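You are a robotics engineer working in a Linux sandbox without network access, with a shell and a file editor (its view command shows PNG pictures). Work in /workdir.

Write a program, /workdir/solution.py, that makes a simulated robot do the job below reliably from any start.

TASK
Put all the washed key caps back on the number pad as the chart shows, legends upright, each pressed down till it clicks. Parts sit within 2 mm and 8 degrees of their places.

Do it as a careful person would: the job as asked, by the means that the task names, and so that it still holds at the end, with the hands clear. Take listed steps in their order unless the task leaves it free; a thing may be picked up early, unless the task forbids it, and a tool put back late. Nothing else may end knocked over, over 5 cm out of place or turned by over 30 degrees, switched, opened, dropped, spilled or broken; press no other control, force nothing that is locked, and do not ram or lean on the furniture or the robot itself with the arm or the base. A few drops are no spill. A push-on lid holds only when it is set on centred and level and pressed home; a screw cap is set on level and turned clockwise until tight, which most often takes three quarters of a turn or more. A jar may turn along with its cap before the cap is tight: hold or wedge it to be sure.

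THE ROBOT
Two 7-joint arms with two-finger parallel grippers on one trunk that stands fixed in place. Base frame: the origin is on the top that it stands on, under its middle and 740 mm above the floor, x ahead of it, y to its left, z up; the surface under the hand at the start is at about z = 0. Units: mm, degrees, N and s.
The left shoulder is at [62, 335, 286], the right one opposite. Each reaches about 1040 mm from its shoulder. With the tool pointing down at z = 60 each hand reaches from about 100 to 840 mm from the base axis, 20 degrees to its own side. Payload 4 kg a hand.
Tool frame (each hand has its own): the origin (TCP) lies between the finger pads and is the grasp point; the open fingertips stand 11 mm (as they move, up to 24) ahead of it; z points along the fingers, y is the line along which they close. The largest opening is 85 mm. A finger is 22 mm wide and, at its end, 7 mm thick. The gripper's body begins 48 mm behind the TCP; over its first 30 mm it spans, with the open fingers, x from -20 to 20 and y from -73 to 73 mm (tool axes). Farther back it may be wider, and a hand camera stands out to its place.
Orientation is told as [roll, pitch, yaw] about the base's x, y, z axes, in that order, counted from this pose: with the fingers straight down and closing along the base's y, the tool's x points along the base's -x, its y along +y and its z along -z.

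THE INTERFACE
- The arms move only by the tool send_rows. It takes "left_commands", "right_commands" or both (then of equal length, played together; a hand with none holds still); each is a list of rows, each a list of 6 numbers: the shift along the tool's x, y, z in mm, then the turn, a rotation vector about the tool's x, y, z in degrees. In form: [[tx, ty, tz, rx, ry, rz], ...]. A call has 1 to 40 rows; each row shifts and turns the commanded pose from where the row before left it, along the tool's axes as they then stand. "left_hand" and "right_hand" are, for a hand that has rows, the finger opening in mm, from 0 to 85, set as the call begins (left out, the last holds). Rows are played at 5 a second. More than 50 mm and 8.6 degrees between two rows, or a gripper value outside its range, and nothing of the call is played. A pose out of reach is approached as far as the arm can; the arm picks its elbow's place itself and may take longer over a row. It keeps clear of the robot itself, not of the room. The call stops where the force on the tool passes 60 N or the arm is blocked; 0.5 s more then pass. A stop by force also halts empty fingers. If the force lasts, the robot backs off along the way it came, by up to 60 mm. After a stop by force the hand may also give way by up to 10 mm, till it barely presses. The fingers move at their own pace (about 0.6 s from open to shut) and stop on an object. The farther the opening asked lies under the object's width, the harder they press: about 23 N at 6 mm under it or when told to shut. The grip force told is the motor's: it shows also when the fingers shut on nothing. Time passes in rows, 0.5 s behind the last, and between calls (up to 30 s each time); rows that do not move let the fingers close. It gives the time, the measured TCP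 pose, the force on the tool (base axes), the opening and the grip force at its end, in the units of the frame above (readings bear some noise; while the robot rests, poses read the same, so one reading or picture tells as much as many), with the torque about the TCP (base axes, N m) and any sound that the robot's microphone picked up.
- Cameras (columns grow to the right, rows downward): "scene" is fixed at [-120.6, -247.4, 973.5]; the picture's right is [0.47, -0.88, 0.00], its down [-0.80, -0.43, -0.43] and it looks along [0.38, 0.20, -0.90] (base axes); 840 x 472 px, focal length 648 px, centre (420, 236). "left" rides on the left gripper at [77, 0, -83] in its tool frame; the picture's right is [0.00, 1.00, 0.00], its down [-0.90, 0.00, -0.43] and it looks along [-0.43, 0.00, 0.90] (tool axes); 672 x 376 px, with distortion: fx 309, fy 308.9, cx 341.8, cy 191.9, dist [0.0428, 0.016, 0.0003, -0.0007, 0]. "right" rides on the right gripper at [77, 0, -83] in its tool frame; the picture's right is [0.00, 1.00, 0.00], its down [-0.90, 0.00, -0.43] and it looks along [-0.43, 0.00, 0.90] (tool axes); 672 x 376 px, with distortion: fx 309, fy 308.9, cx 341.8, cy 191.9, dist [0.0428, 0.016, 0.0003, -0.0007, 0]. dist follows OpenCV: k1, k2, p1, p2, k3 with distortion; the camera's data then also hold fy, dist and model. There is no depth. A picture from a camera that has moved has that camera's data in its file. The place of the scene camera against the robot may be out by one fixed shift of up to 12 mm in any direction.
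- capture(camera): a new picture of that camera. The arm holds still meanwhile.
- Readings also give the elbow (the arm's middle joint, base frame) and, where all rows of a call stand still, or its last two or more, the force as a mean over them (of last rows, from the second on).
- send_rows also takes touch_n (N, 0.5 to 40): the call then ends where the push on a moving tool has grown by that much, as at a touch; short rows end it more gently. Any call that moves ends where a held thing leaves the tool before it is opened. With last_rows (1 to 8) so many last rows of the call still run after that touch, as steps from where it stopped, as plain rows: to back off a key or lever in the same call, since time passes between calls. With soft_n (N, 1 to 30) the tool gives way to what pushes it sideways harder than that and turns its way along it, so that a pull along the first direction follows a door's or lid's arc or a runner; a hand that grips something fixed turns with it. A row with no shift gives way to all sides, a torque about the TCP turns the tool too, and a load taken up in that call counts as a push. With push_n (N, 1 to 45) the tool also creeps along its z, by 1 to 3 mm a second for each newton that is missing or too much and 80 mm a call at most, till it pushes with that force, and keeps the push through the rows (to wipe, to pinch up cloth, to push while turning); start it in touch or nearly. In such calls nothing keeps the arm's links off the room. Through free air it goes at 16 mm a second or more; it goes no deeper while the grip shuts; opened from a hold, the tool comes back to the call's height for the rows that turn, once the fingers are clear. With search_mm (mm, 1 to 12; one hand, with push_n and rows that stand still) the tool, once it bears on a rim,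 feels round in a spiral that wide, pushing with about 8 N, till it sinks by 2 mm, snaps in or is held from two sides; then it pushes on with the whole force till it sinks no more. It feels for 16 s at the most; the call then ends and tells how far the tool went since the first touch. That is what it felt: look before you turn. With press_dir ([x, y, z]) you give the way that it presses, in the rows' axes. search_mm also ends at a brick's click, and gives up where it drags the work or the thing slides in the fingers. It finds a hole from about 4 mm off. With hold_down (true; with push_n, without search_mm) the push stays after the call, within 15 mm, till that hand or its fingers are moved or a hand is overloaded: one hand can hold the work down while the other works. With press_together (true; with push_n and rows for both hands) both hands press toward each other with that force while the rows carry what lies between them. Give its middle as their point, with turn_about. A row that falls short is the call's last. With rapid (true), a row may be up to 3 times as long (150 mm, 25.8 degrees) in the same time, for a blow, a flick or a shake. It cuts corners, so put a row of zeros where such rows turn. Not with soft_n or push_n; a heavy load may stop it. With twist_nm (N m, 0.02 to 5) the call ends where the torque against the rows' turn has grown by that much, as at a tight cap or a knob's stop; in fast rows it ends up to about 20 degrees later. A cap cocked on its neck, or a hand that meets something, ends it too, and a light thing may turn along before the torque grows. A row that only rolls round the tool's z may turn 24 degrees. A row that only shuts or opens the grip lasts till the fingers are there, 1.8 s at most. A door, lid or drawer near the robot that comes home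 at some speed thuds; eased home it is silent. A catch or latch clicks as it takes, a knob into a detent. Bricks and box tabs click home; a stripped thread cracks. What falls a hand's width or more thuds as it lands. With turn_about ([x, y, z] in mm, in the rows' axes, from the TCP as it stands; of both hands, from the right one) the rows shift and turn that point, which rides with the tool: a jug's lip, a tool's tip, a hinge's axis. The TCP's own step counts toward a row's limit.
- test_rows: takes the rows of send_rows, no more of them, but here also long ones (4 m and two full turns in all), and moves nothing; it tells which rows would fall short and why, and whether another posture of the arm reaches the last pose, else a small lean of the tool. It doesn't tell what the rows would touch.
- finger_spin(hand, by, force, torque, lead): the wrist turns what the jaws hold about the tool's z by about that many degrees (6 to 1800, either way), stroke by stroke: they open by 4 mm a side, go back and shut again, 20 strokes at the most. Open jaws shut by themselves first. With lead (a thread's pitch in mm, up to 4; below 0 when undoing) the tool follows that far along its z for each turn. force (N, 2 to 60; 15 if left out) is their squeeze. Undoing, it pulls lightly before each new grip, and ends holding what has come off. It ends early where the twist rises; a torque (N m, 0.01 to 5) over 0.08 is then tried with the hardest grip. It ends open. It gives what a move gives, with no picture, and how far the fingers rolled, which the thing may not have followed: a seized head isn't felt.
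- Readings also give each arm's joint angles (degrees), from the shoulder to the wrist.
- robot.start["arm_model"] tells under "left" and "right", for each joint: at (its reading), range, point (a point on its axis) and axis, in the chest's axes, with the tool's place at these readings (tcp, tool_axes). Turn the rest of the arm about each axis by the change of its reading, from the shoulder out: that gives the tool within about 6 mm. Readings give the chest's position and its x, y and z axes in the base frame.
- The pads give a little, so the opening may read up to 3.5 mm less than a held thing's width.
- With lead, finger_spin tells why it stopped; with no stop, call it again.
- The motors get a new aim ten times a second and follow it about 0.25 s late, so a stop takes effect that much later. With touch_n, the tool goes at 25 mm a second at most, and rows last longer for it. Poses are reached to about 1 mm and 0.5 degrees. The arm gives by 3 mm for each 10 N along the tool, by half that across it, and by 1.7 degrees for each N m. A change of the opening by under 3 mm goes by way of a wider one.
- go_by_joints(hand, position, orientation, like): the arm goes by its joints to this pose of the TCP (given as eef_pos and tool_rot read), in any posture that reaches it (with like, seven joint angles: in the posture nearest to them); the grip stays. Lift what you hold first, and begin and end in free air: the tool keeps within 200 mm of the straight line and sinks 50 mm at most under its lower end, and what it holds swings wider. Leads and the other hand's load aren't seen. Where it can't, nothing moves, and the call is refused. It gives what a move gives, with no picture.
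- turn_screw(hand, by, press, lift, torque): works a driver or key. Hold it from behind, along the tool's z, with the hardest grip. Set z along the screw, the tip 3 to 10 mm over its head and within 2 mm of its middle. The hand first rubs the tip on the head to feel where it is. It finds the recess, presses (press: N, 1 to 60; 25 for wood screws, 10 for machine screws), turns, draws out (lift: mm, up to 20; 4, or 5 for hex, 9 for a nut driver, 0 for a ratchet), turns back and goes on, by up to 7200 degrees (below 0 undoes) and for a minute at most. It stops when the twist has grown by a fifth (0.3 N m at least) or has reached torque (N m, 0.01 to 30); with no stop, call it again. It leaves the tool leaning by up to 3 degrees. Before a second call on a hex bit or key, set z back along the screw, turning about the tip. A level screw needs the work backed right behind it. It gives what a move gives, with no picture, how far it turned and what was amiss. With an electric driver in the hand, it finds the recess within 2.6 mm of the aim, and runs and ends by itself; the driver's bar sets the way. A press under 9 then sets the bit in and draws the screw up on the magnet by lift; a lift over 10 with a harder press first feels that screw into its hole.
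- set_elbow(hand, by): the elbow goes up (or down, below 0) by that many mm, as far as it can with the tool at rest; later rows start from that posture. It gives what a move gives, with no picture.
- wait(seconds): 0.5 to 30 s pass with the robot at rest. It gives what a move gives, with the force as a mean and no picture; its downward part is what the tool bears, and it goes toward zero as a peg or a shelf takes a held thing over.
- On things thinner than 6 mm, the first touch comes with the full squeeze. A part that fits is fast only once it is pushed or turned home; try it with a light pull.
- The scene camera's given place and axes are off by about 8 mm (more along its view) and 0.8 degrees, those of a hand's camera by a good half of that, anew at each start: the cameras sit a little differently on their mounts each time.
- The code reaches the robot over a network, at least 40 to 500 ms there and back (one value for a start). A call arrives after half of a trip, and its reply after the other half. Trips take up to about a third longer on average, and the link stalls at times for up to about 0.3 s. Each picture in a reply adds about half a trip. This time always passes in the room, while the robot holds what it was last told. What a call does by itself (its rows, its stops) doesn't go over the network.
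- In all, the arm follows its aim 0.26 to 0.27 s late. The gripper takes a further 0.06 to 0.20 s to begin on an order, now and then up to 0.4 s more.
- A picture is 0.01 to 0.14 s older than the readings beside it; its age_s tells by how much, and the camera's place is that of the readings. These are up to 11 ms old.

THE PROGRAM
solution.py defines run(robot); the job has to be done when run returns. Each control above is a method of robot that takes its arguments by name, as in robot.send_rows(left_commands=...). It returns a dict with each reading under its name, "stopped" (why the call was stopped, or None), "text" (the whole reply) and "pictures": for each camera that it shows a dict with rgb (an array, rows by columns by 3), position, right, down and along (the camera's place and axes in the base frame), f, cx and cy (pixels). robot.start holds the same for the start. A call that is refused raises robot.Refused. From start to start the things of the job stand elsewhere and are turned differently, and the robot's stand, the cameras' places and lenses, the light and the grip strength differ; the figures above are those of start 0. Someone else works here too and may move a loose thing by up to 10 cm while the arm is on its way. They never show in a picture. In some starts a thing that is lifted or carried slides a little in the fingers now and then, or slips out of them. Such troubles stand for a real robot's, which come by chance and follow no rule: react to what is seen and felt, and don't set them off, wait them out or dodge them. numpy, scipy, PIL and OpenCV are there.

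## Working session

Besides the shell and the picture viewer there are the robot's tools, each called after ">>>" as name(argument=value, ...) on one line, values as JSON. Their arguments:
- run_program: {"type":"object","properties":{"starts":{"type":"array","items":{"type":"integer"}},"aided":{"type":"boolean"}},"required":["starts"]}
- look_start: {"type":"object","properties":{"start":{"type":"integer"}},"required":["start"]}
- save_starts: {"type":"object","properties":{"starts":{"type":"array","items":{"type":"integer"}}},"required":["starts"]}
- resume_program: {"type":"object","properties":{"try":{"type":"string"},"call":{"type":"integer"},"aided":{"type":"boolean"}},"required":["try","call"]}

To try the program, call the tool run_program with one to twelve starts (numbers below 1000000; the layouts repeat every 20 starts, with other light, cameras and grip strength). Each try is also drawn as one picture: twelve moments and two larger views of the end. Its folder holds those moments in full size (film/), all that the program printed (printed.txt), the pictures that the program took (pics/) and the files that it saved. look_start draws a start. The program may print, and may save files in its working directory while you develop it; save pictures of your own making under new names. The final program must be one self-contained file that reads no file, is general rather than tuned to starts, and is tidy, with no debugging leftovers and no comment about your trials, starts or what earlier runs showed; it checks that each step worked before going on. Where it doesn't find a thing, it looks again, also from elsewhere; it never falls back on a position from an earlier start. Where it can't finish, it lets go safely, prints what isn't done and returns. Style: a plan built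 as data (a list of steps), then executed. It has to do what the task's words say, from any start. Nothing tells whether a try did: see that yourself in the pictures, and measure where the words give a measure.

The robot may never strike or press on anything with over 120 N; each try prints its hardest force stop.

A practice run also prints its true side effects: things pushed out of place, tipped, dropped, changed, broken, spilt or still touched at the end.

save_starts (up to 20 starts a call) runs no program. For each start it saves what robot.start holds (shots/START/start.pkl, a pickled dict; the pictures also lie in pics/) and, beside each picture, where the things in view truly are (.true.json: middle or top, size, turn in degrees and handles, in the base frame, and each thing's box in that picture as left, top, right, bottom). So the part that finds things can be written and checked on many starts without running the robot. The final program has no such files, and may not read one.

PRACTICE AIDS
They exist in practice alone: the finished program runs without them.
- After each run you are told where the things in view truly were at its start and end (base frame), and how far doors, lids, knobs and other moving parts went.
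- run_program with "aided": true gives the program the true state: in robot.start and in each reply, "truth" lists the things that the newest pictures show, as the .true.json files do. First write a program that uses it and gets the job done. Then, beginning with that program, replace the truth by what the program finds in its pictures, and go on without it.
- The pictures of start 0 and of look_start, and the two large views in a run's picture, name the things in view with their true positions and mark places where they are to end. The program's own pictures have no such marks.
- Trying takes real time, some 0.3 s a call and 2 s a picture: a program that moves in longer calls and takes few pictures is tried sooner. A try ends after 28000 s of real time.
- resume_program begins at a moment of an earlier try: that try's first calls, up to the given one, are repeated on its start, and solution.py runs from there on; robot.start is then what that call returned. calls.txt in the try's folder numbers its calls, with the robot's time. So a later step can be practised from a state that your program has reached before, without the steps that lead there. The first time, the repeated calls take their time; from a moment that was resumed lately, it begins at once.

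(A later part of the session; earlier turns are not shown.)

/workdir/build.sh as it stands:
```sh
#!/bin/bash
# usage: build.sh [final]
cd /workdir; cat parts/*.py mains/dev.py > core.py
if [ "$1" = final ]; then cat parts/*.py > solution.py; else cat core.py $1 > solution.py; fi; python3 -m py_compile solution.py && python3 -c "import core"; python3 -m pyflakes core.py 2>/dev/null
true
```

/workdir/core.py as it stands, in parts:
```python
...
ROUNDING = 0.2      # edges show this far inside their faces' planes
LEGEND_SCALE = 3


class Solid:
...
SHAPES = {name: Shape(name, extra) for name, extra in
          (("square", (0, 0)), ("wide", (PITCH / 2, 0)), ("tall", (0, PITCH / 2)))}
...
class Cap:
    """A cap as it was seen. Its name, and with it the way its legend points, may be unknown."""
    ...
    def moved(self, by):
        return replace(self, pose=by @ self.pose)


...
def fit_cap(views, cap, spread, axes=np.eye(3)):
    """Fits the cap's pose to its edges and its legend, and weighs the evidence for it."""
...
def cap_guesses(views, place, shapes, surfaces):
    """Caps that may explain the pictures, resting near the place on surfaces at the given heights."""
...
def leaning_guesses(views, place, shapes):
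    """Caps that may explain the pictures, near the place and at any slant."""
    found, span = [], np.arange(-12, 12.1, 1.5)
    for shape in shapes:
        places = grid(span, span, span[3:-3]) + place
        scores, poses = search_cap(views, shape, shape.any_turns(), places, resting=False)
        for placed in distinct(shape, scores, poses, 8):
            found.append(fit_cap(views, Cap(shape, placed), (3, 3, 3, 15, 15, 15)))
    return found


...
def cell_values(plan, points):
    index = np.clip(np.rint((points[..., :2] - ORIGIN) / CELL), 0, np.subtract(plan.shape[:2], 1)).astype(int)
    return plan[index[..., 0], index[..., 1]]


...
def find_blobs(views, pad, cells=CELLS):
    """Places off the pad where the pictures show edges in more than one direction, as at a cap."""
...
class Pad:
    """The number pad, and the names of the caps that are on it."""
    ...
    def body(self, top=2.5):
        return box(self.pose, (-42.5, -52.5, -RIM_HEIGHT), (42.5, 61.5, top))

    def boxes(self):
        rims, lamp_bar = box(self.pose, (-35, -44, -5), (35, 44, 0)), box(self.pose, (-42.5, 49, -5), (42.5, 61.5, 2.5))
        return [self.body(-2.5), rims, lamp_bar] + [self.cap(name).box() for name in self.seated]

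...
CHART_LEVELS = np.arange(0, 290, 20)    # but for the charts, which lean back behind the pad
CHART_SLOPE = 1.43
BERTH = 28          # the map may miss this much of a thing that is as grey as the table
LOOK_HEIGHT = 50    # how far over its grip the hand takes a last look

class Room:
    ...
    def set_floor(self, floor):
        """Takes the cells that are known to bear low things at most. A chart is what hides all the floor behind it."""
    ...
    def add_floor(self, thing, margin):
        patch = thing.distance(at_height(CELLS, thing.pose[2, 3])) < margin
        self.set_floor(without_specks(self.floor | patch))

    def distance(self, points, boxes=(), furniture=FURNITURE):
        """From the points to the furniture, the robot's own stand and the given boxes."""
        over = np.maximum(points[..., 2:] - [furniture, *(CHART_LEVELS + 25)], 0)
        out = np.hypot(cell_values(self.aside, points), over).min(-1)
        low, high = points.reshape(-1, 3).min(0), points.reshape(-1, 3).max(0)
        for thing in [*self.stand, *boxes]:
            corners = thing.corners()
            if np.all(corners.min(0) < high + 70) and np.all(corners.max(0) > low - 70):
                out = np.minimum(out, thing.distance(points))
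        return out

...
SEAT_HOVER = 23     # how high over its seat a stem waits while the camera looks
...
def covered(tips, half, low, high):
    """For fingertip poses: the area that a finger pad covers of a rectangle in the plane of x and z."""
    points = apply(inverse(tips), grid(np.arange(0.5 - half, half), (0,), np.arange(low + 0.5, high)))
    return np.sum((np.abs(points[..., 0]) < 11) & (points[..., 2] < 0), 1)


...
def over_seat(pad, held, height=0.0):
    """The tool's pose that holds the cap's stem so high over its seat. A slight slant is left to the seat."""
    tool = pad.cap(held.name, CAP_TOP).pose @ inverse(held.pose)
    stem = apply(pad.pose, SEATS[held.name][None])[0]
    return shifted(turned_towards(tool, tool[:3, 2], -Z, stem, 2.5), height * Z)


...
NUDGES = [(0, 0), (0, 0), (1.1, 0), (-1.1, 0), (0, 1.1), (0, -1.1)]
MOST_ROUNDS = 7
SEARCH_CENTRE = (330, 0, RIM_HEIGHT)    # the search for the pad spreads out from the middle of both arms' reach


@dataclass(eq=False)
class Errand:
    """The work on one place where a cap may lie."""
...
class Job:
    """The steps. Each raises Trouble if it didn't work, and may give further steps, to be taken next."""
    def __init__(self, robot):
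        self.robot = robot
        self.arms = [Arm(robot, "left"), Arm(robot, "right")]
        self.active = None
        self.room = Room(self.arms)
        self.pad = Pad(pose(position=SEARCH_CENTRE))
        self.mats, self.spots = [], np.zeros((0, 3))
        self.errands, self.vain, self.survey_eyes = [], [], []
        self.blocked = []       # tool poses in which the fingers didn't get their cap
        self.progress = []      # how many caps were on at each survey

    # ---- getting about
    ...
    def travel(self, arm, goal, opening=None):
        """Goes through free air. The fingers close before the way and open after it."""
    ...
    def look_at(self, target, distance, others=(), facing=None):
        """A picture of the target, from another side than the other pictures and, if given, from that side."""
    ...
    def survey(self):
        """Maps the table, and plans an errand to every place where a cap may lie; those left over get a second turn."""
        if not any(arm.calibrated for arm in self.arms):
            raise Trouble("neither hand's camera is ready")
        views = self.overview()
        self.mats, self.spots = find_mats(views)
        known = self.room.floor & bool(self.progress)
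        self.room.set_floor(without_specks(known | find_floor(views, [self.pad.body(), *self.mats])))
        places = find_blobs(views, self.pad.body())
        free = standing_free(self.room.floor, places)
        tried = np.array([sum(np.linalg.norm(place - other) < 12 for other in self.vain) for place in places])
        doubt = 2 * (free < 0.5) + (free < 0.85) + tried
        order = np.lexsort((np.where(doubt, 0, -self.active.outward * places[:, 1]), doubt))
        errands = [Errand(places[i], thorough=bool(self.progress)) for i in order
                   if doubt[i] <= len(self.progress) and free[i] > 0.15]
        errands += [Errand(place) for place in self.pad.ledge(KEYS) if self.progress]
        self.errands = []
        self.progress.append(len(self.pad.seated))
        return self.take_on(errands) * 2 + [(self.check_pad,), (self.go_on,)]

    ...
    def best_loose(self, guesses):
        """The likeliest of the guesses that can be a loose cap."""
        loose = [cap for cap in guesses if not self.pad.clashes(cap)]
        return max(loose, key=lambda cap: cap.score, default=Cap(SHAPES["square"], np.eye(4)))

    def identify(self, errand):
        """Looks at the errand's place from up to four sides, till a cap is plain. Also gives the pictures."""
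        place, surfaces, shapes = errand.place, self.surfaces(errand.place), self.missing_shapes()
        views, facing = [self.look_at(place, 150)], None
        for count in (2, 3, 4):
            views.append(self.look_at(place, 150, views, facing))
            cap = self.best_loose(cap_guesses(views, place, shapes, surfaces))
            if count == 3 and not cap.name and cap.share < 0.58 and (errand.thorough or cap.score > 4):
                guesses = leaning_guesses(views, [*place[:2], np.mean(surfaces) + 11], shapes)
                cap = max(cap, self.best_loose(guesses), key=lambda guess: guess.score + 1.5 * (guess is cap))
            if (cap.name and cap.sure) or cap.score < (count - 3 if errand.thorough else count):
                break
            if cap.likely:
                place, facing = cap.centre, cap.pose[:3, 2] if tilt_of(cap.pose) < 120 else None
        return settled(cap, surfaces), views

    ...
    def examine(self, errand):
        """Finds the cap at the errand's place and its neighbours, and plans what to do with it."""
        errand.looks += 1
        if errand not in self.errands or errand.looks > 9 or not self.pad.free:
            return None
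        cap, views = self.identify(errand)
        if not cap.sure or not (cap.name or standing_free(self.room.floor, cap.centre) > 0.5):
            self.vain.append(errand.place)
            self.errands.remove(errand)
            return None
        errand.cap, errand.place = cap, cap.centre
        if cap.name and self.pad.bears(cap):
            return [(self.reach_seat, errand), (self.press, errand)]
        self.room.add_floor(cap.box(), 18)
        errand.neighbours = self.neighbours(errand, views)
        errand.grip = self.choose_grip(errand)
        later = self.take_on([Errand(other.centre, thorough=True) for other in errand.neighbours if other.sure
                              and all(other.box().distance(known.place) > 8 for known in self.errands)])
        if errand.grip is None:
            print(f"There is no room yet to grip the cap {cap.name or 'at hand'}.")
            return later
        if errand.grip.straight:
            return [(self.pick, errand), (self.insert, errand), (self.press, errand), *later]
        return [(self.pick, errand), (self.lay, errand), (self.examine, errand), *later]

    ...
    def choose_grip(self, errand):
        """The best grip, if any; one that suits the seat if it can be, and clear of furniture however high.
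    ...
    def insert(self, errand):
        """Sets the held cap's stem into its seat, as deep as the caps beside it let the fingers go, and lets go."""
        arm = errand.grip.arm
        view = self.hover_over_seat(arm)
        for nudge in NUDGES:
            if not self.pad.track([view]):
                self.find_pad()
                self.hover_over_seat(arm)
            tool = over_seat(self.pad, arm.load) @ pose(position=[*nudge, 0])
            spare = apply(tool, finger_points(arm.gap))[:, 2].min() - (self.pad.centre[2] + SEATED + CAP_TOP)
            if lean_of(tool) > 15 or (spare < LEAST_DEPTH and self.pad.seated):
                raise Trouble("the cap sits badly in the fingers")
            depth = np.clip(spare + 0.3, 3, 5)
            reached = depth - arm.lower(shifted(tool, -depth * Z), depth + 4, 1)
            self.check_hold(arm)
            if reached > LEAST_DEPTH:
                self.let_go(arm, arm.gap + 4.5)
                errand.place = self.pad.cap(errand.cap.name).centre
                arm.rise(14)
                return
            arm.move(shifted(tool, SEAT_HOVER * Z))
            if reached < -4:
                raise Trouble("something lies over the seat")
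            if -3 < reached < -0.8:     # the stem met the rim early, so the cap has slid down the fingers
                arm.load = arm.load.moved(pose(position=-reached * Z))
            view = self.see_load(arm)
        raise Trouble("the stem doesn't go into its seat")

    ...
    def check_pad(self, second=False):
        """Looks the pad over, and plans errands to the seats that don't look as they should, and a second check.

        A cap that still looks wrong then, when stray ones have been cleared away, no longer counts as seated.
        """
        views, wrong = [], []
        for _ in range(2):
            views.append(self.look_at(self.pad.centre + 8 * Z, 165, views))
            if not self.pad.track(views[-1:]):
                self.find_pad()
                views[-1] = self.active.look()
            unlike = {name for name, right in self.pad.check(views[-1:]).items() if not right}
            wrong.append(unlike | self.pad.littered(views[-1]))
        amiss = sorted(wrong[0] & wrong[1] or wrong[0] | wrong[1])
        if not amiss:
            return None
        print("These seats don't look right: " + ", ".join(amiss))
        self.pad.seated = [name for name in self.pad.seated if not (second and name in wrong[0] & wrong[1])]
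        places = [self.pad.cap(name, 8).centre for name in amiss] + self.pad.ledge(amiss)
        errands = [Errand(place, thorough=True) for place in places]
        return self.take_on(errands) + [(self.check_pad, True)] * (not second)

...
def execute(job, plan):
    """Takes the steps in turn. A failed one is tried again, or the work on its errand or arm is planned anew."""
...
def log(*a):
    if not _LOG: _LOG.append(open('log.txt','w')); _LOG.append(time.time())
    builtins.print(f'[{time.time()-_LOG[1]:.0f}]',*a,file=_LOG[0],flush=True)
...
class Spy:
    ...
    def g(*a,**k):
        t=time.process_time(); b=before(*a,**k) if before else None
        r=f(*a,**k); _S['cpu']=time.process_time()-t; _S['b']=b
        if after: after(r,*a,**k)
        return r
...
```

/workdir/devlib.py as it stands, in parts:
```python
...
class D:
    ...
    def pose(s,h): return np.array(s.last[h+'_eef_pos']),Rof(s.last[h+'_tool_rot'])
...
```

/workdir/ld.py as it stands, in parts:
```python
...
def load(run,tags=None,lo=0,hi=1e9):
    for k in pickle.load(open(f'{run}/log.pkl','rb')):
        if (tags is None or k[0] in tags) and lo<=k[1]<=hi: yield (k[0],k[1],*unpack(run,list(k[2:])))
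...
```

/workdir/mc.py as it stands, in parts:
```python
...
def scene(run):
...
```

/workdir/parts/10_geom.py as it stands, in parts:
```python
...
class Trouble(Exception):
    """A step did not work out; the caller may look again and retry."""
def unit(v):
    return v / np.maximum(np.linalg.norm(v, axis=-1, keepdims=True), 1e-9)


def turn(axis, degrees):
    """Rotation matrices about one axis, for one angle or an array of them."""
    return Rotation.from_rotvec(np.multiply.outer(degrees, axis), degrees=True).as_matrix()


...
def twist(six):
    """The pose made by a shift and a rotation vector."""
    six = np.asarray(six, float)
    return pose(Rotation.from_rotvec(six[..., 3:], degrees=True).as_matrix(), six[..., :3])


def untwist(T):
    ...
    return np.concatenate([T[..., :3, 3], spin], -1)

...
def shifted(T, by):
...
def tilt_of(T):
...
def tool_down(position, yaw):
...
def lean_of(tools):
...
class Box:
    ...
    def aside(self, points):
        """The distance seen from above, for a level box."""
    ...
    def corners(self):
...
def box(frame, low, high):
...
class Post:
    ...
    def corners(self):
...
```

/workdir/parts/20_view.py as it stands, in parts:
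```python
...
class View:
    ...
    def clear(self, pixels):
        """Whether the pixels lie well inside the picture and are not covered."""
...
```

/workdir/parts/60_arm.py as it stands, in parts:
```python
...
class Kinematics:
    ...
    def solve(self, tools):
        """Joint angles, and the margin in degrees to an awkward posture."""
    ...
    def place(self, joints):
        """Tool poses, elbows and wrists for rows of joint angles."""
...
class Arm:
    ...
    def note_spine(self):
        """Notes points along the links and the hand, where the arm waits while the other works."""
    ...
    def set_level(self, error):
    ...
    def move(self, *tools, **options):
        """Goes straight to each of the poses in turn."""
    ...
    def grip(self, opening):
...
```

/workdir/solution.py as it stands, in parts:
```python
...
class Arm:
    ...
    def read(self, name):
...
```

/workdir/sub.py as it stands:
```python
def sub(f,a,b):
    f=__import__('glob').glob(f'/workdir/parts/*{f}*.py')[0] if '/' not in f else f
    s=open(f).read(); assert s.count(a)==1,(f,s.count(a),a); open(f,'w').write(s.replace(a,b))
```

```bash
cd /workdir; cat > /tmp/ed.py <<'EOF'
import sys; sys.path.insert(0,'/workdir')
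from sub import sub
sub('70_room','''CHART_SLOPE = 1.43
''','''CHART_SLOPE = 1.43
WALL_BEHIND = 300   # this far behind the line where the charts may begin, a wall is taken to stand
''')
sub('70_room','''        """From the points to the furniture, the robot's own stand and the given boxes."""''',
'''        """From the points to the furniture, the wall, the robot's own stand and the given boxes."""''')
sub('70_room','''        out = np.hypot(cell_values(self.aside, points), over).min(-1)
''','''        out = np.hypot(cell_values(self.aside, points), over).min(-1)
        out = np.minimum(out, self.chart_line + WALL_BEHIND - points[..., 0])
''')
sub('80_job','''MOST_ROUNDS = 7
''','''MOST_ROUNDS = 7
GOOD_SHARE = 0.58   # a pose that so many of a cap's edges bear out is a good one
CAP_RANGE = 520     # how far from the pad caps are looked for
''')
sub('80_job','''        self.progress = []      # how many caps were on at each survey
''','''        self.covered = set()    # the seats over which something was felt to lie
        self.progress = []      # how many caps were on at each survey
''')
sub('80_job','''        places = find_blobs(views, self.pad.body())
''','''        places = find_blobs(views, self.pad.body())
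        places = places[np.linalg.norm(places - self.pad.centre, axis=1) < CAP_RANGE]
''')
sub('80_job','''        self.errands = []
        self.progress.append''','''        self.errands, self.covered = [], set()
        self.progress.append''')
sub('80_job','''        views, facing = [self.look_at(place, 150)], None
        for count in (2, 3, 4):
            views.append(self.look_at(place, 150, views, facing))
            cap = self.best_loose(cap_guesses(views, place, shapes, surfaces))
            if count == 3 and not cap.name and cap.share < 0.58 and (errand.thorough or cap.score > 4):
                guesses = leaning_guesses(views, [*place[:2], np.mean(surfaces) + 11], shapes)
                cap = max(cap, self.best_loose(guesses), key=lambda guess: guess.score + 1.5 * (guess is cap))
''','''        views, facing, leaning = [self.look_at(place, 150)], None, []
        for count in (2, 3, 4):
            views.append(self.look_at(place, 150, views, facing))
            cap = self.best_loose(cap_guesses(views, place, shapes, surfaces))
            leaning = [fit_cap(views, guess, FREE_SPREAD) for guess in leaning if guess.share > GOOD_SHARE]
            if count == 3 and not cap.name and cap.share < GOOD_SHARE and (errand.thorough or cap.score > 4):
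                leaning = leaning_guesses(views, [*place[:2], np.mean(surfaces) + 11], shapes)
            if leaning:
                cap = max(cap, self.best_loose(leaning), key=lambda guess: guess.score + 1.5 * (guess is cap))
''')
sub('40_cap','''fit_cap(views, Cap(shape, placed), (3, 3, 3, 15, 15, 15)))''','''fit_cap(views, Cap(shape, placed), FREE_SPREAD))''')
sub('40_cap','''LEGEND_SCALE = 3
''','''LEGEND_SCALE = 3
FREE_SPREAD = (3, 3, 3, 15, 15, 15)     # how far a fit may shift and turn a cap that leans on something
''')
sub('80_job','''            return [(self.reach_seat, errand), (self.press, errand)]
''','''            return [(self.reach_seat, errand), (self.press, errand)]
        if cap.name in self.covered and self.pad.body().aside(cap.centre) > 0:
            print(f"The cap {cap.name} waits till its seat is clear.")
            return None
''')
sub('80_job','''            if reached < -4:
''','''            if reached < -4:
                self.covered.add(errand.cap.name)
''')
sub('80_job','''        amiss = sorted(wrong[0] & wrong[1] or wrong[0] | wrong[1])
''','''        amiss = sorted(wrong[0] & wrong[1] or wrong[0] | wrong[1])
        self.covered &= set(amiss)
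''')
EOF
python3 /tmp/ed.py; ./build.sh; grep -n "def aside" -A4 parts/10_geom.py; sed -n 540,552p runs/026_start310/calls.txt | cut -c1-150; awk -F'[][]' '$2>=1850 && $2<=1912' runs/026_start310/log.txt | cut -c1-200
```

```text
98:    def aside(self, points):
99-        """The distance seen from above, for a level box."""
100-        return (np.abs(self.local(points)) - self.half)[..., :2].max(-1)
101-
102-    def corners(self):
540 1440.5 s capture
541 1443.9 s send_rows
542 1448.7 s go_by_joints
543 1448.9 s capture
544 1453.1 s send_rows
545 1454.8 s send_rows
546 1455.8 s send_rows
547 1463.6 s go_by_joints
548 1464.7 s go_by_joints
549 1466.5 s send_rows
550 1466.6 s capture
551 1474.1 s go_by_joints
552 1474.2 s capture
[1850]  identify 2 Del square [416.  -12.5   8.2] tilt 52.7 m 0.93 sh 0.74 st 0.33 sc 23.8 0.8s
[1856]  grip left SLANT lean 23 hold [ -0.  -12.1  21. ] open 25.0 hover 50 cost 2.1 neighbours [] 5.8s
[1856] STEP pick #766 (array([416., -12.,   8.]), 'Del')
[1858]   #767 send l 3 hand=25 t=2040.5 2.6s [413.  -10.8  69.5] [ -0.1 -14.9   0.1] F [-0.4 -0.7 -0.9] gap 25.0   
[1859]   #768 go_b l   t=2043.7 1.2s [409.  -18.8  80.9] [  0.  -22.6  42.4] F [-0.5  0.2  0.1] gap 25.0   dj 1 
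[1860]   seen Del square [415.6 -13.1   8.3] tilt 52.6 m 0.94 sh 0.87 st 0.00 sc 27.2
[1860]  again [-0.3 -0.5 -0.2 -0.1  0.1  0.3]
[1862]   #770 send l 16 ch_n=3 t=2048.0 1.5s [410.3 -18.8  31.9] [  0.1 -22.6  42.9] F [-0.9 -0.9  0.5] gap 25.0   
[1862]   #771 send l 1 ch_n=3 t=2048.9 0.4s [410.1 -19.   30.3] [  0.1 -22.6  42.9] F [ 0.   0.2 -0.4] gap 25.0   
[1862]  lower -0.56 miss [1.14 0.3 ]
[1863]   #772 send l 3 hand=0 t=2050.6 0.9s [410.1 -19.   30.3] [  0.1 -22.6  42.9] F [-0.2 -0.1  0.1] gap 18.1   
[1864]   #773 send l 2  t=2051.6 0.7s [410.7 -21.   82. ] [  0.1 -22.5  42.9] F [ 0.2 -0.1 -0.7] gap 18.1   
[1864] STEP lay #773 (array([416., -12.,   8.]), 'Del')
[1867]   #774 go_b l   t=2056.6 2.9s [299.7   0.  110.4] [ 0.4 30.  45. ] F [-0.2 -0.3 -0.6] gap 18.1   dj 3 
[1868]   #775 go_b l   t=2057.9 0.8s [327.1  78.8  92.2] [ 0.3 29.9 45. ] F [ 0.2 -0.2  0.1] gap 18.1   dj 2 
[1870]   keys send_rows ['stopped', 'text', 'clock', "left joints allow a turn about the tool's z of", 'chest position', 'chest axes', 'stopped in row 22 (left hand)', 'pictures']
[1870]   #776 send l 22 ch_n=2.5 t=2062.9 2.7s [326.5  78.3  42. ] [ 0.3 29.9 44.9] F [ 0.  -0.8  0.3] gap 18.1 TOUCH  
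[1870]  lower 3.7 miss [-0.22 -0.36]
[1871]   #777 send l 3 hand=25 t=2064.4 0.6s [326.5  78.3  41.9] [ 0.3 29.9 44.9] F [-0.1 -0.1 -0.4] gap 24.6   
[1871]   #778 send l 2  t=2065.4 0.4s [325.4  77.7  93. ] [ 0.1 29.8 44.9] F [ 0.6 -0.2  0.2] gap 24.6   
[1871] STEP examine #778 (array([318.,  70.,  22.]), 'Del')
[1872]   #779 go_b l   t=2068.1 0.9s [329.4  70.1  76.7] [-0.1  0.  15. ] F [-0.1  0.6 -0.5] gap 24.6   dj 2 
[1873]   #780 send l 3 hand=85 t=2069.7 0.6s [329.4  70.2  76.7] [-0.1  0.  15. ] F [ 0.4 -0.7  0.3] gap 85.2   
[1876]   #782 go_b l   t=2076.9 2.7s [311.9  80.1  76.4] [  0.1   0.1 135. ] F [ 0.   0.3 -0.1] gap 85.2   dj 1 
[1878]  identify 2 Del square [317.2  69.5  22. ] tilt 0.0 m 0.93 sh 0.91 st 0.00 sc 31.4 0.9s
[1878]  grip left straight lean 0 hold [ 0.   0.  28.7] open 25.0 hover 50 cost -7.0 neighbours [] 0.4s
[1878] STEP pick #783 (array([317.,  70.,  22.]), 'Del')
[1879]   #784 send l 3 hand=25 t=2080.2 1.1s [311.9  80.1  76.4] [  0.1   0.  135. ] F [-0.8  0.7  0.4] gap 25.1   
[1880]   #785 go_b l   t=2081.3 1.1s [317.   69.  101.2] [  0.1   0.1 136.2] F [-0.1  0.  -0.1] gap 25.1   dj 1 
[1883]   seen Del square [317.5  69.5  22. ] tilt 0.1 m 0.94 sh 0.93 st 0.00 sc 29.9
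[1883]  again [0.3 0.  0.  0.1 0.1 0.4]
[1884]   #787 send l 16 ch_n=3 t=2086.3 1.7s [317.5  69.8  51.5] [  0.1   0.  136.7] F [-0.4 -0.6  0.3] gap 25.1   
[1884]  lower 0.3 miss [-0.03  0.32]
[1885]   #788 send l 3 hand=0 t=2087.8 0.8s [317.6  69.7  51.7] [  0.1   0.1 136.7] F [-0.1 -0.7  0.5] gap 15.7   
[1886]   #789 send l 2  t=2088.8 0.7s [318.3  69.5 100.2] [  0.1   0.1 136.7] F [-0.6 -0.2 -0.3] gap 15.7   
[1886] STEP insert #789 (array([317.,  70.,  22.]), 'Del')
[1891]   #790 go_b l   t=2097.2 5.2s [263.4 -69.2  76.8] [  0.    0.3 -89.9] F [ 0.2  0.5 -0.1] gap 15.7   dj 2 
[1892]   seen Del square [263.6 -68.2  47.1] tilt 0.2 m 0.95 sh 0.70 st 0.00 sc 17.0
[1892]  inhand [ 0.8  0.3  0.   0.  -0.2  0.2] held [ 0.8  0.3 29.2] 0.5s
[1893]  track True [-0.1  1.4  0.1  0.  -0.  -0.1] 14/16 ['3', 'Del'] 0.3s
[1894]   keys send_rows ['stopped', 'text', 'clock', "left joints allow a turn about the tool's z of", 'chest position', 'chest axes', 'stopped in row 5 (left hand)', 'pictures']
[1894]   #792 send l 13 ch_n=3 t=2099.9 1.5s [263.4 -70.2  68.1] [  0.    0.3 -89.4] F [ 0.  -0.8  0.4] gap 15.7 TOUCH  
[1894]  lower 17.69 miss [-0.   -1.33]
[1895]   #793 send l 1  t=2100.7 0.8s [264.7 -69.1  77.4] [  0.    0.2 -89.4] F [-0.2  0.2  0.2] gap 15.7   
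[1895] PRINT Trouble in the step insert: something lies over the seat.
[1895] STEP lay #793 (array([317.,  70.,  22.]), 'Del')
[1897]   #794 go_b l   t=2103.1 1.4s [ 271.3 -201.   101.8] [  -0.1    0.4 -104.7] F [ 0.2  0.4 -0.3] gap 15.7   dj 0 
[1899]   #795 send l 21 ch_n=2.5 t=2107.7 2.7s [ 271.3 -200.    51.7] [  -0.1    0.4 -104.6] F [0.6 1.  0.5] gap 15.7 TOUCH  
[1899]  lower 4.0 miss [-0.13  0.89]
[1900]   #796 send l 3 hand=25 t=2109.1 0.7s [ 271.3 -200.    51.6] [  -0.1    0.4 -104.6] F [-0.3  0.9  0.1] gap 24.8   
[1901]   #797 send l 2  t=2110.2 0.5s [ 272.9 -198.4  101.9] [  -0.1    0.4 -104.6] F [ 0.  -0.2 -0.2] gap 24.8   
[1901] STEP check_pad #797
[1902]   #798 go_b l   t=2112.4 0.9s [298.5 -63.4  92.4] [  0.   -0.2 -90. ] F [-0.6  0.3  0.6] gap 24.8   dj 0 
[1902]   #799 send l 3 hand=85 t=2114.0 0.6s [298.5 -63.5  92.2] [  0.   -0.2 -90. ] F [0.1 0.2 0.1] gap 85.3   
[1905]  spot 30 0.42 [306.7 -57.4  15.4  -0.   -0.  -90. ] 1.4s
[1905]  track True [ 5.   0.7 -0.  -0.   0.   0.5] 16/18 ['3', 'Del'] 2.1s
[1909]   #801 go_b l   t=2123.4 4.3s [303.6 -52.4  91.8] [ -0.2   0.  150. ] F [ 1.2  0.4 -0.6] gap 85.3   dj 1 
[1911]  track True [-0.  -0.1 -0.  -0.   0.  -0. ] 17/18 ['Del'] 0.4s
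[1911] PRINT These seats don't look right: Del
[1911] STEP examine #802 (array([269., -68.,  23.]), None)
[1911]   #803 go_b l   t=2125.3 0.7s [259.6 -59.7  78.2] [ -0.2   0.1 150. ] F [-0.5 -0.3 -0.4] gap 85.3   dj 1 
```

```bash
cd /workdir; cat > t46.py <<'EOF'
from mc import *
K=[k for k in pickle.load(open('runs/026_start310/log.pkl','rb')) if k[0]=='identify' and k[1]==560][0]
P,seated=K[-1][1:]; print(untwist(P).round(2).tolist(),seated)
job=scene('runs/024_start130'); job.pad=Pad(P,seated); job.room.set_floor(job.floor0)
cap=Cap(SHAPES['square'],pose(turn(X,-111.3),[273.8,-71.3,25.4])); print(cap.pose[:3,2],cap.corners().max(0))
e=Errand(cap.centre,cap=cap); job.errands=[e]; t=time.time(); g=job.choose_grip(e); tool=cap.pose@g.hold
print(g.arm.side,g.width,g.opening,lean_of(tool),tool,g.cost,time.time()-t)
EOF
python3 t46.py
cat > mains/res310.py <<'EOF'

def _run(robot):
    job=Job(robot); L,R=job.arms
    for arm,level,cor,glow in ((L,0.5,[2.97,-2.04,2.8,0.1,-0.04,0.06],0.6),(R,0.72,[2.15,-1.71,-5.95,0.29,0.11,-0.36],0.4)):
        arm.set_level(level); arm.correction=twist(np.array(cor)); arm.glow=glow; arm.calibrated=True
    aim=R.aim; R.aim=tool_down([320,-600,330],-90); j=R.kinematics.solve(R.aim[None])[0]; rd=R.reading
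    R.reading={**rd,'right_elbow':R.kinematics.place(j)[1][0]}; R.note_spine(); R.reading,R.aim=rd,aim
    job.pad=Pad(twist(np.array(POSE310)),list(SEATED310)); job.active=R; job.room.chart_line=410
    job.room.add_floor(box(job.pad.pose,(-150,-100,-1),(150,60,1)),55)
    execute(job,[(job.survey,)])
    execute(job,[(job.set_down,),(job.withdraw,)])
    print("Not on the pad: "+", ".join(job.pad.free) if job.pad.free else "All caps are on the pad.")
_run2=run
def run(robot):
    pics={s:robot.capture(camera=s)['pictures'][s] for s in('left','right')}
    robot.start['pictures']=pics
    _run2(robot)
MOST_ROUNDS=2
EOF
```

```text
[301.97, -59.78, 15.17, 0.0, -0.0, -89.72] ['Back', '8', '6', '0', '-', '9', '2', 'Num Lock', 'Enter', '4', '*', '+', '5', '/']
[ 0.   0.9 -0.4] [282.8 -60.1  34.1]
right 18.0 22.0 36.29999999999998 [[  0.    1.    0.  273.8]
 [  0.8   0.   -0.6 -58.8]
 [ -0.6   0.   -0.8  45.6]
 [  0.    0.    0.    1. ]] 9.587887773628154 2.4916839599609375
```

>>> save_starts(starts=[310])

```text
shots/310: start.pkl, pics/000_scene.true.json, pics/000_right.true.json, pics/000_left.true.json
```

```bash
cd /workdir; python3 - <<'EOF'
import pickle
s=pickle.load(open('shots/310/start.pkl','rb'))
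t=open('mains/res310.py').read().replace("    robot.start['pictures']=pics\n","    robot.start['pictures']=pics; robot.start.setdefault('arm_model',MODEL310)\n")
t+=f"MODEL310={s['arm_model']!r}\nPOSE310=[301.97, -59.78, 15.17, 0.0, -0.0, -89.72]\nSEATED310=['Back', '8', '6', '0', '-', '9', '2', 'Num Lock', 'Enter', '4', '*', '+', '5', '/']\n"
open('mains/res310.py','w').write(t)
EOF
./build.sh mains/res310.py; tail -c 600 solution.py
```

```text
 -274.9, 395.4], [364.2, -381.0, 340.6], [449.6, -437.4, 313.6], [449.8, -437.0, 146.1]], 'axis': [[0.0, 0.0, 1.0], [-0.4345, 0.9007, 0.0], [-0.2975, -0.1435, -0.9439], [0.4695, 0.8388, -0.2755], [-0.8057, 0.5347, 0.2549], [0.5533, 0.833, 0.0016], [-0.0004, -0.0016, 1.0]], 'slides': [False, False, False, False, False, False, False], 'tcp': [449.8, -436.8, 4.1], 'tool_axes': [[-1.0, -0.0003, -0.0004], [-0.0003, 1.0, 0.0016], [0.0004, 0.0016, -1.0]]}}
POSE310=[301.97, -59.78, 15.17, 0.0, -0.0, -89.72]
SEATED310=['Back', '8', '6', '0', '-', '9', '2', 'Num Lock', 'Enter', '4', '*', '+', '5', '/']
```

```bash
cd /workdir; sed -i 's/^MOST_ROUNDS=2/MOST_ROUNDS=3/' mains/res310.py; ./build.sh mains/res310.py
```

```text
(no output)
```

>>> resume_program(try="026_start310", call=547)

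```text
start 310: the program ran to its end; ended at 3412 s after 702 calls; force stops 0; side effects: none; picture: runs/028_start310/film.png
truly, at the start (base frame, mm): lock key cap middle [193.0, 157.0, 9.0], turned 67.0 degrees; star key cap middle [211.0, -103.0, 9.0], turned 146.0 degrees; back key cap middle [341.0, 215.0, 9.0], turned 70.0 degrees; seven key cap middle [388.0, -347.0, 9.0], turned -104.0 degrees; eight key cap middle [242.0, 211.0, 9.0], turned 30.0 degrees; nine key cap middle [182.0, 30.0, 9.0], turned -77.0 degrees; minus key cap middle [409.0, 97.0, 9.0], turned -40.0 degrees; four key cap middle [161.0, -59.0, 9.0], turned -147.0 degrees; five key cap middle [168.0, -213.0, 9.0], turned 170.0 degrees; six key cap middle [493.0, 172.0, 9.0], turned -171.0 degrees; plus key cap middle [411.0, -175.0, 9.0], turned 171.0 degrees; one key cap middle [314.0, -331.0, 9.0], turned -80.0 degrees; two key cap middle [269.0, -4.0, 9.0], turned 80.0 degrees; three key cap middle [404.0, -298.0, 9.0], turned 86.0 degrees; zero key cap middle [150.0, 133.0, 9.0], turned 92.0 degrees; point key cap middle [397.0, -11.0, 9.0], turned -86.0 degrees
truly, at the end (base frame, mm): lock key cap middle [340.0, -30.0, 17.0], turned -90.0 degrees; slash key cap middle [340.0, -49.0, 17.0], turned -90.0 degrees; star key cap middle [340.0, -68.0, 17.0], turned -90.0 degrees; back key cap middle [340.0, -87.0, 17.0], turned -86.0 degrees; seven key cap middle [321.0, -30.0, 17.0], turned -90.0 degrees; eight key cap middle [321.0, -49.0, 17.0], turned -90.0 degrees; nine key cap middle [321.0, -68.0, 17.0], turned -90.0 degrees; minus key cap middle [321.0, -87.0, 17.0], turned -90.0 degrees; four key cap middle [302.0, -30.0, 17.0], turned -90.0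 degrees; five key cap middle [302.0, -49.0, 17.0], turned -89.0 degrees; six key cap middle [302.0, -68.0, 17.0], turned -89.0 degrees; plus key cap middle [302.0, -87.0, 17.0], turned -89.0 degrees; one key cap middle [283.0, -30.0, 17.0], turned -89.0 degrees; two key cap middle [283.0, -49.0, 17.0], turned -90.0 degrees; three key cap middle [283.0, -69.0, 17.0], turned -90.0 degrees; enter key cap middle [274.0, -88.0, 17.0], turned -89.0 degrees
Trouble in the step insert: the right arm stopped on its way (stopped (right hand): the held thing left the tool; the commanded pose is now the measured one).
These seats don't look right: +, 1, 2, Num Lock
These seats don't look right: +, 1, 2, Num Lock
Trouble in the step pick: the fingers met something on their way down.
All caps are on the pad.
```

```bash
cd /workdir; grep -E 'PRINT|identify|grip |survey |Traceback|Error|track' runs/028_start310/log.txt | cut -c1-170
```

```text
[0] STEP survey #0
[57]  survey 2 18 [(166, 254, 1.0), (294, 0, 1.0), (272, 0, 1.0), (400, -6, 1.0), (342, -126, 1.0), (380, -144, 1.0), (312, -330, 1.0), (388, -346, 1.0), (296, -464, 1.0)
[65]  identify 2 None square [178.7 256.7   9.4] tilt 175.5 m 0.00 sh 0.29 st 0.31 sc -0.6 0.4s
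[82]  identify 4 None square [295.    1.8   9. ] tilt 180.0 m 0.00 sh 0.73 st 0.54 sc 19.6 1.8s
[85]  grip left SLANT lean 23 hold [ -3.2   0.  -28.2] open 14.0 hover 50 cost 40.0 neighbours [None] 2.4s
[111]  identify 4 None square [276.1  75.   22. ] tilt 180.0 m 0.00 sh 0.78 st 0.53 sc 21.7 1.5s
[114]  grip left SLANT lean 38 hold [  0.   14.7 -19.2] open 25.0 hover 50 cost 15.1 neighbours [] 2.5s
[145]  identify 4 None square [320.2  71.   21.8] tilt 96.8 m 0.67 sh 0.57 st 0.26 sc 11.9 3.8s
[156]  identify 4 None square [269.3  -2.7   8.8] tilt 96.8 m 0.23 sh 0.60 st 0.56 sc 8.1 1.6s
[158]  grip left SLANT lean 22 hold [-25.4   0.    2.3] open 25.0 hover 50 cost 7.0 neighbours [] 1.9s
[192]  identify 4 None square [273.1  71.8  21.8] tilt 96.8 m 0.00 sh 0.43 st 0.16 sc 5.9 4.6s
[200]  identify 2 Del square [399.1  -9.4   9. ] tilt 0.0 m 0.93 sh 0.88 st 0.00 sc 28.2 0.7s
[201]  grip left straight lean 0 hold [ 0.   0.  28.7] open 25.0 hover 50 cost -7.6 neighbours [] 0.5s
[212]  track True [ 0.1  0.8 -0.  -0.  -0.  -0.2] 15/18 ['2', 'Num Lock', '+'] 0.2s
[222] PRINT Del is on.
[237]  identify 4 None square [ 342.8 -125.1    9. ] tilt 180.0 m 0.00 sh 0.74 st 0.53 sc 19.9 1.6s
[240]  grip left SLANT lean 0 hold [  2.    0.  -22.2] open 25.0 hover 50 cost 39.1 neighbours [] 2.8s
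[268]  identify 4 None square [ 271.8 -200.6   22. ] tilt 180.0 m 0.00 sh 0.75 st 0.48 sc 21.1 1.4s
[271]  grip left SLANT lean 23 hold [  0.   13.3 -18.4] open 25.0 hover 50 cost 15.1 neighbours [] 3.6s
[301]  identify 3 3 square [273.8  40.   21.8] tilt 96.8 m 0.91 sh 0.73 st 0.53 sc 21.3 1.1s
[305]  grip left SLANT lean 44 hold [ 0.  21.2 16.7] open 25.0 hover 50 cost 5.7 neighbours [] 3.4s
[330]  identify 2 3 square [ 273.4 -200.7   22. ] tilt 0.0 m 0.96 sh 0.91 st 0.00 sc 34.7 0.5s
[330]  grip left straight lean 0 hold [ 0.   0.  28.7] open 25.0 hover 50 cost -7.5 neighbours [] 0.2s
[339]  track True [-0.5  0.3  0.1  0.   0.   0.1] 7/8 ['+'] 0.3s
[346] PRINT 3 is on.
[366]  identify 4 None square [ 377.9 -141.8   14. ] tilt 180.0 m 0.00 sh 0.38 st 0.11 sc 4.0 3.4s
[376]  identify 2 1 square [ 314.7 -331.5    9. ] tilt 0.0 m 0.96 sh 0.81 st 0.00 sc 30.7 0.7s
[376]  grip right straight lean 0 hold [ 0.   0.  28.7] open 25.0 hover 50 cost -6.2 neighbours [] 0.3s
[384] PRINT Trouble in the step insert: the right arm stopped on its way (stopped (right hand): the held thing left the tool; the commanded pose is now the measured one).
[386]  track True [ 0.  -1.7 -0.1 -0.  -0.   0.4] 14/18 ['1', '2', 'Num Lock', '+'] 0.4s
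[389]  track True [-0.5  0.   0.1  0.   0.  -0.1] 14/18 ['1', '2', 'Num Lock', '+'] 0.3s
[389] PRINT These seats don't look right: +, 1, 2, Num Lock
[401]  identify 4 None square [0. 0. 0.] tilt 0.0 m 0.00 sh 0.00 st 0.00 sc 0.0 3.1s
[418]  identify 4 None square [285.1 -34.2  17.2] tilt 96.8 m 0.00 sh 0.39 st 0.27 sc 4.0 3.9s
[423]  identify 2 None square [273.5 -63.6  34.8] tilt 4.4 m 0.20 sh 0.53 st 0.00 sc -3.9 0.6s
[429]  identify 2 None square [330.4 -43.4  35.3] tilt 5.0 m 0.17 sh 0.49 st 0.00 sc -6.4 0.5s
[440]  identify 3 None square [346.4 -43.   35.3] tilt 3.5 m 0.21 sh 0.46 st 0.00 sc -6.5 2.4s
[442]  track True [ 0.4 -0.  -0.  -0.  -0.   0. ] 14/18 ['1', '2', 'Num Lock', '+'] 0.4s
[445]  track True [-0.2  0.1 -0.   0.   0.  -0. ] 14/18 ['1', '2', 'Num Lock', '+'] 0.3s
[445] PRINT These seats don't look right: +, 1, 2, Num Lock
[459]  identify 4 None square [301.3 -87.7  21.3] tilt 176.4 m 0.00 sh 0.40 st 0.22 sc 5.2 3.3s
[471]  identify 4 None square [284.1 -41.4  24.4] tilt 180.0 m 0.00 sh 0.68 st 0.53 sc 18.3 1.5s
[473]  grip right SLANT lean 30 hold [  6.1   0.  -21. ] open 22.0 hover 50 cost 41.2 neighbours [] 1.8s
[487]  identify 2 2 square [276.2  72.6  21.2] tilt 52.7 m 0.94 sh 0.86 st 0.39 sc 26.5 0.5s
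[491]  grip right SLANT lean 15 hold [-10.7   0.   21.2] open 25.0 hover 50 cost 3.9 neighbours [] 4.8s
[507]  identify 2 2 square [282.5 117.7  22. ] tilt 0.0 m 0.95 sh 0.90 st 0.00 sc 34.0 0.5s
[508]  grip right straight lean 0 hold [ 0.   0.  28.7] open 25.0 hover 50 cost -6.6 neighbours [] 0.2s
[512] PRINT Trouble in the step pick: the fingers met something on their way down.
[516]  identify 2 2 square [282.5 117.9  22. ] tilt 0.0 m 0.91 sh 0.90 st 0.00 sc 33.1 0.6s
[518]  grip right straight lean 0 hold [ 3.  -0.  28.7] open 25.0 hover 50 cost -5.5 neighbours [None] 0.1s
[529]  track True [ 0.1 -0.1  0.1  0.   0.   0. ] 13/13 [] 0.4s
[535] PRINT 2 is on.
[544]  identify 3 1 square [291.   96.2  21.8] tilt 96.8 m 0.95 sh 0.81 st 0.63 sc 23.4 1.3s
[546]  grip right SLANT lean 7 hold [-22.2   0.    8. ] open 25.0 hover 50 cost 6.5 neighbours [] 1.8s
[563]  identify 2 1 square [315.9  35.9  21.2] tilt 52.7 m 0.93 sh 0.81 st 0.45 sc 24.1 0.6s
[570]  grip right SLANT lean 15 hold [-10.7   0.   21.2] open 25.0 hover 50 cost 2.0 neighbours [] 7.1s
[591]  identify 2 1 square [281.1 116.6  22. ] tilt 0.0 m 0.94 sh 0.90 st 0.00 sc 33.7 0.6s
[591]  grip right straight lean 0 hold [ 0.   0.  28.7] open 25.0 hover 50 cost -7.3 neighbours [] 0.4s
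[601]  track True [ 0.1  0.1 -0.1 -0.   0.   0. ] 16/16 [] 0.3s
[607] PRINT 1 is on.
[621]  identify 4 None square [0. 0. 0.] tilt 0.0 m 0.00 sh 0.00 st 0.00 sc 0.0 3.6s
[636]  identify 4 None square [343.  -27.9  18.4] tilt 102.0 m 0.35 sh 0.39 st 0.20 sc 2.3 3.4s
[644]  identify 2 None square [ 327.5 -318.6    8.8] tilt 96.8 m 0.00 sh 0.12 st 0.17 sc -7.7 0.5s
[650]  identify 2 7 square [ 388.4 -347.9    9. ] tilt 0.0 m 0.91 sh 0.84 st 0.00 sc 30.2 0.5s
[650]  grip right straight lean 0 hold [ 0.   0.  28.7] open 25.0 hover 50 cost -7.4 neighbours [] 0.3s
[659]  track True [ 0.1 -0.1  0.   0.  -0.   0. ] 18/18 [] 0.2s
[666] PRINT 7 is on.
[675]  identify 3 None square [ 293.5 -462.6    8.8] tilt 96.8 m 0.00 sh 0.32 st 0.14 sc 0.6 1.0s
[677]  track True [ 0.3  0.8  0.1  0.   0.  -0.1] 18/18 [] 0.5s
[681]  track True [-0.   0.  -0.1 -0.  -0.  -0. ] 18/18 [] 0.5s
[681] STEP survey #471
[724]  survey 2 17 [(164, 272, 1.0), (180, 246, 0.88), (56, -460, 0.75), (380, -144, 1.0), (136, -460, 0.75), (196, 268, 0.67), (168, -500, 0.75), (336, 268, 0.62), (322,
[735]  identify 3 None square [177.2 282.8   8.8] tilt 96.8 m 0.00 sh 0.29 st 0.09 sc -0.5 1.9s
[750]  identify 4 None square [184.1 257.7   8.5] tilt 175.2 m 0.00 sh 0.27 st 0.13 sc -1.3 2.5s
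[766]  identify 4 None square [  44.3 -473.6   10. ] tilt 176.3 m 0.00 sh 0.48 st 0.13 sc 7.7 2.5s
[773]  identify 2 + square [ 377.8 -143.5    9. ] tilt 0.0 m 0.94 sh 0.74 st 0.00 sc 27.1 0.7s
[774]  grip right straight lean 0 hold [ 0.   0.  28.7] open 25.0 hover 50 cost -7.4 neighbours [] 0.5s
[783]  track True [-0.1 -0.   0.   0.   0.  -0. ] 17/17 [] 0.2s
[789] PRINT + is on.
[802]  identify 4 None square [ 124.5 -472.9    9. ] tilt 180.0 m 0.00 sh 0.42 st 0.14 sc 6.3 2.9s
[820]  identify 4 None square [184.1 257.4   9.1] tilt 174.4 m 0.00 sh 0.31 st 0.20 sc 0.6 3.1s
[835]  identify 4 None square [ 161.4 -513.7    8.8] tilt 96.8 m 0.36 sh 0.31 st 0.24 sc -0.5 2.6s
[854]  identify 4 None square [322.7 277.6   9. ] tilt 180.0 m 0.00 sh 0.27 st 0.22 sc -1.3 3.1s
[865]  identify 4 None square [321.6 285.7   9. ] tilt 180.0 m 0.00 sh 0.31 st 0.13 sc 0.7 2.3s
[881]  identify 4 None square [ 124.1 -473.4    9. ] tilt 180.0 m 0.00 sh 0.47 st 0.12 sc 8.0 3.3s
[894]  identify 4 None square [ 294.1 -466.4    9. ] tilt 180.0 m 0.00 sh 0.31 st 0.17 sc 0.4 3.0s
[901]  identify 2 None square [ 493.  -283.8    9. ] tilt 180.0 m 0.00 sh 0.27 st 0.01 sc -1.2 0.7s
[909]  identify 2 None square [449.6 116.5   8.2] tilt 52.7 m 0.19 sh 0.38 st 0.00 sc -10.8 1.3s
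[922]  identify 4 None square [470.9 250.9   8.8] tilt 96.8 m 0.00 sh 0.29 st 0.13 sc -0.6 3.1s
[933]  identify 4 None square [270.7 257.2   9.1] tilt 172.7 m 0.00 sh 0.30 st 0.12 sc 0.0 2.3s
[942]  identify 3 Num Lock square [320.8  70.7  21.8] tilt 96.8 m 0.90 sh 0.75 st 0.56 sc 21.4 1.0s
[945]  grip left SLANT lean 44 hold [21.2  0.  16.7] open 25.0 hover 50 cost 5.0 neighbours [] 3.4s
[963]  identify 2 Num Lock square [ 272.6 -198.6   22. ] tilt 0.0 m 0.92 sh 0.90 st 0.00 sc 33.2 0.8s
[964]  grip left straight lean 0 hold [ 0.   0.  28.7] open 25.0 hover 50 cost -6.9 neighbours [] 0.4s
[973]  track True [ 0.1  1.3 -0.1  0.  -0.  -0.1] 17/17 [] 0.4s
[979] PRINT Num Lock is on.
[981]  track True [ 0.5 -0.2  0.2 -0.   0.  -0.2] 18/18 [] 0.5s
[984]  track True [ 0.2  0.1 -0.2 -0.   0.  -0. ] 18/18 [] 0.4s
[987] PRINT All caps are on the pad.
```

```bash
cd /workdir; for r in runs/026_*; do echo $r $(tail -1 $r/log.txt); done; cat > /tmp/ed.py <<'EOF'
import sys; sys.path.insert(0,'/workdir')
from sub import sub
sub('40_cap','''    @property
    def likely(self):''','''    @property
    def facing(self):
        """The direction from which its legend shows best, unless that lies below."""
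        return self.pose[:3, 2] if tilt_of(self.pose) < 120 else None

    @property
    def likely(self):''')
sub('80_job','''                place, facing = cap.centre, cap.pose[:3, 2] if tilt_of(cap.pose) < 120 else None
''','''                place, facing = cap.centre, cap.facing
''')
sub('80_job','''        views, facing, leaning = [self.look_at(place, 150)], None, []
''','''        views, facing, leaning = [self.look_at(place, 150, facing=errand.cap and errand.cap.facing)], None, []
''')
sub('80_job','''        errand.place = arm.load.moved(arm.tool).centre
''','''        errand.cap = arm.load.moved(arm.tool)
        errand.place, errand.thorough = errand.cap.centre, True
''')
EOF
python3 /tmp/ed.py; grep -n "def examine" -A32 parts/80_job.py
```

```text
runs/026_start301 [1316] END cpu 156
runs/026_start305 [2408] END cpu 336
runs/026_start308 [1622] END cpu 197
runs/026_start310 [7306] END cpu 1413
runs/026_start311 [2405] END cpu 308
runs/026_start313 [1569] END cpu 197
runs/026_start316 [1420] END cpu 163
runs/026_start317 [1586] END cpu 206
runs/026_start319 [1595] END cpu 185
runs/026_start328 [1599] END cpu 197
runs/026_start339 [1727] END cpu 197
runs/026_start348 [2378] END cpu 351
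268:    def examine(self, errand):
269-        """Finds the cap at the errand's place and its neighbours, and plans what to do with it."""
270-        errand.looks += 1
271-        if errand not in self.errands or errand.looks > 9 or not self.pad.free:
272-            return None
273-        cap, views = self.identify(errand)
274-        if not cap.sure or not (cap.name or standing_free(self.room.floor, cap.centre) > 0.5):
275-            self.vain.append(errand.place)
276-            self.errands.remove(errand)
277-            return None
278-        errand.cap, errand.place = cap, cap.centre
279-        if cap.name and self.pad.bears(cap):
280-            return [(self.reach_seat, errand), (self.press, errand)]
281-        if cap.name in self.covered and self.pad.body().aside(cap.centre) > 0:
282-            print(f"The cap {cap.name} waits till its seat is clear.")
283-            return None
284-        self.room.add_floor(cap.box(), 18)
285-        errand.neighbours = self.neighbours(errand, views)
286-        errand.grip = self.choose_grip(errand)
287-        later = self.take_on([Errand(other.centre, thorough=True) for other in errand.neighbours if other.sure
288-                              and all(other.box().distance(known.place) > 8 for known in self.errands)])
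289-        if errand.grip is None:
290-            print(f"There is no room yet to grip the cap {cap.name or 'at hand'}.")
291-            return later
292-        if errand.grip.straight:
293-            return [(self.pick, errand), (self.insert, errand), (self.press, errand), *later]
294-        return [(self.pick, errand), (self.lay, errand), (self.examine, errand), *later]
295-
296-    def clutter(self, errand):
297-        """Boxes for all low things but the errand's own cap."""
298-        places = [other.place for other in self.errands if errand.cap.box().distance(other.place) >= 45]
299-        return [*self.pad.boxes(), *self.mats, *(cap.box() for cap in errand.neighbours),
300-                *(box(pose(position=place), (-14, -14, -13), (14, 14, 6)) for place in places)]
```

```bash
cd /workdir; cat > mains/exp6.py <<'EOF'

import os,re
_insert=Job.insert; _dropped=[]; _rng=np.random.default_rng(int(time.time()*1000)%100000); _T0=time.time()
def insert(self,errand):
    arm=errand.grip.arm; name=errand.cap.name
    if name in _dropped or len(self.pad.seated)<11 or len(_dropped)>=5 or time.time()-_T0>2700: return _insert(self,errand)
    self.travel(arm,over_seat(self.pad,arm.load,SEAT_HOVER))
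    _dropped.append(name)
    c=arm.load.moved(arm.tool).centre
    goal=self.pad.cap(_rng.choice(self.pad.free)).centre+[*_rng.uniform(-11,11,2),0]
    T=pose(position=c)@pose(turn(Z,_rng.uniform(-25,25))@turn(unit(np.append(_rng.normal(size=2),0)),_rng.uniform(0,20)))@pose(position=-c)@arm.aim
    T=shifted(T,[*(goal-c)[:2],_rng.uniform(3,25)])
    arm.move(T); log('PRINT dropping',name,arm.load.moved(arm.tool).centre)
    arm.grip(30); arm.opening=30
    raise Trouble('dropped on purpose')
insert.__name__='insert'
Job.insert=insert
_examine=Job.examine
def examine(self,errand):
    if time.time()-_T0>3600: raise KeyError('out of time')
    return _examine(self,errand)
Job.examine=examine
EOF
./build.sh mains/exp6.py; mkdir -p vers/v9 && cp parts/* vers/v9/; OMP_NUM_THREADS=1 python3 mc3.py 4 10 022_start68 022_start79
```

```text
[((1, True), 4), ((2, True), 7), ((3, True), 9)] 41
```

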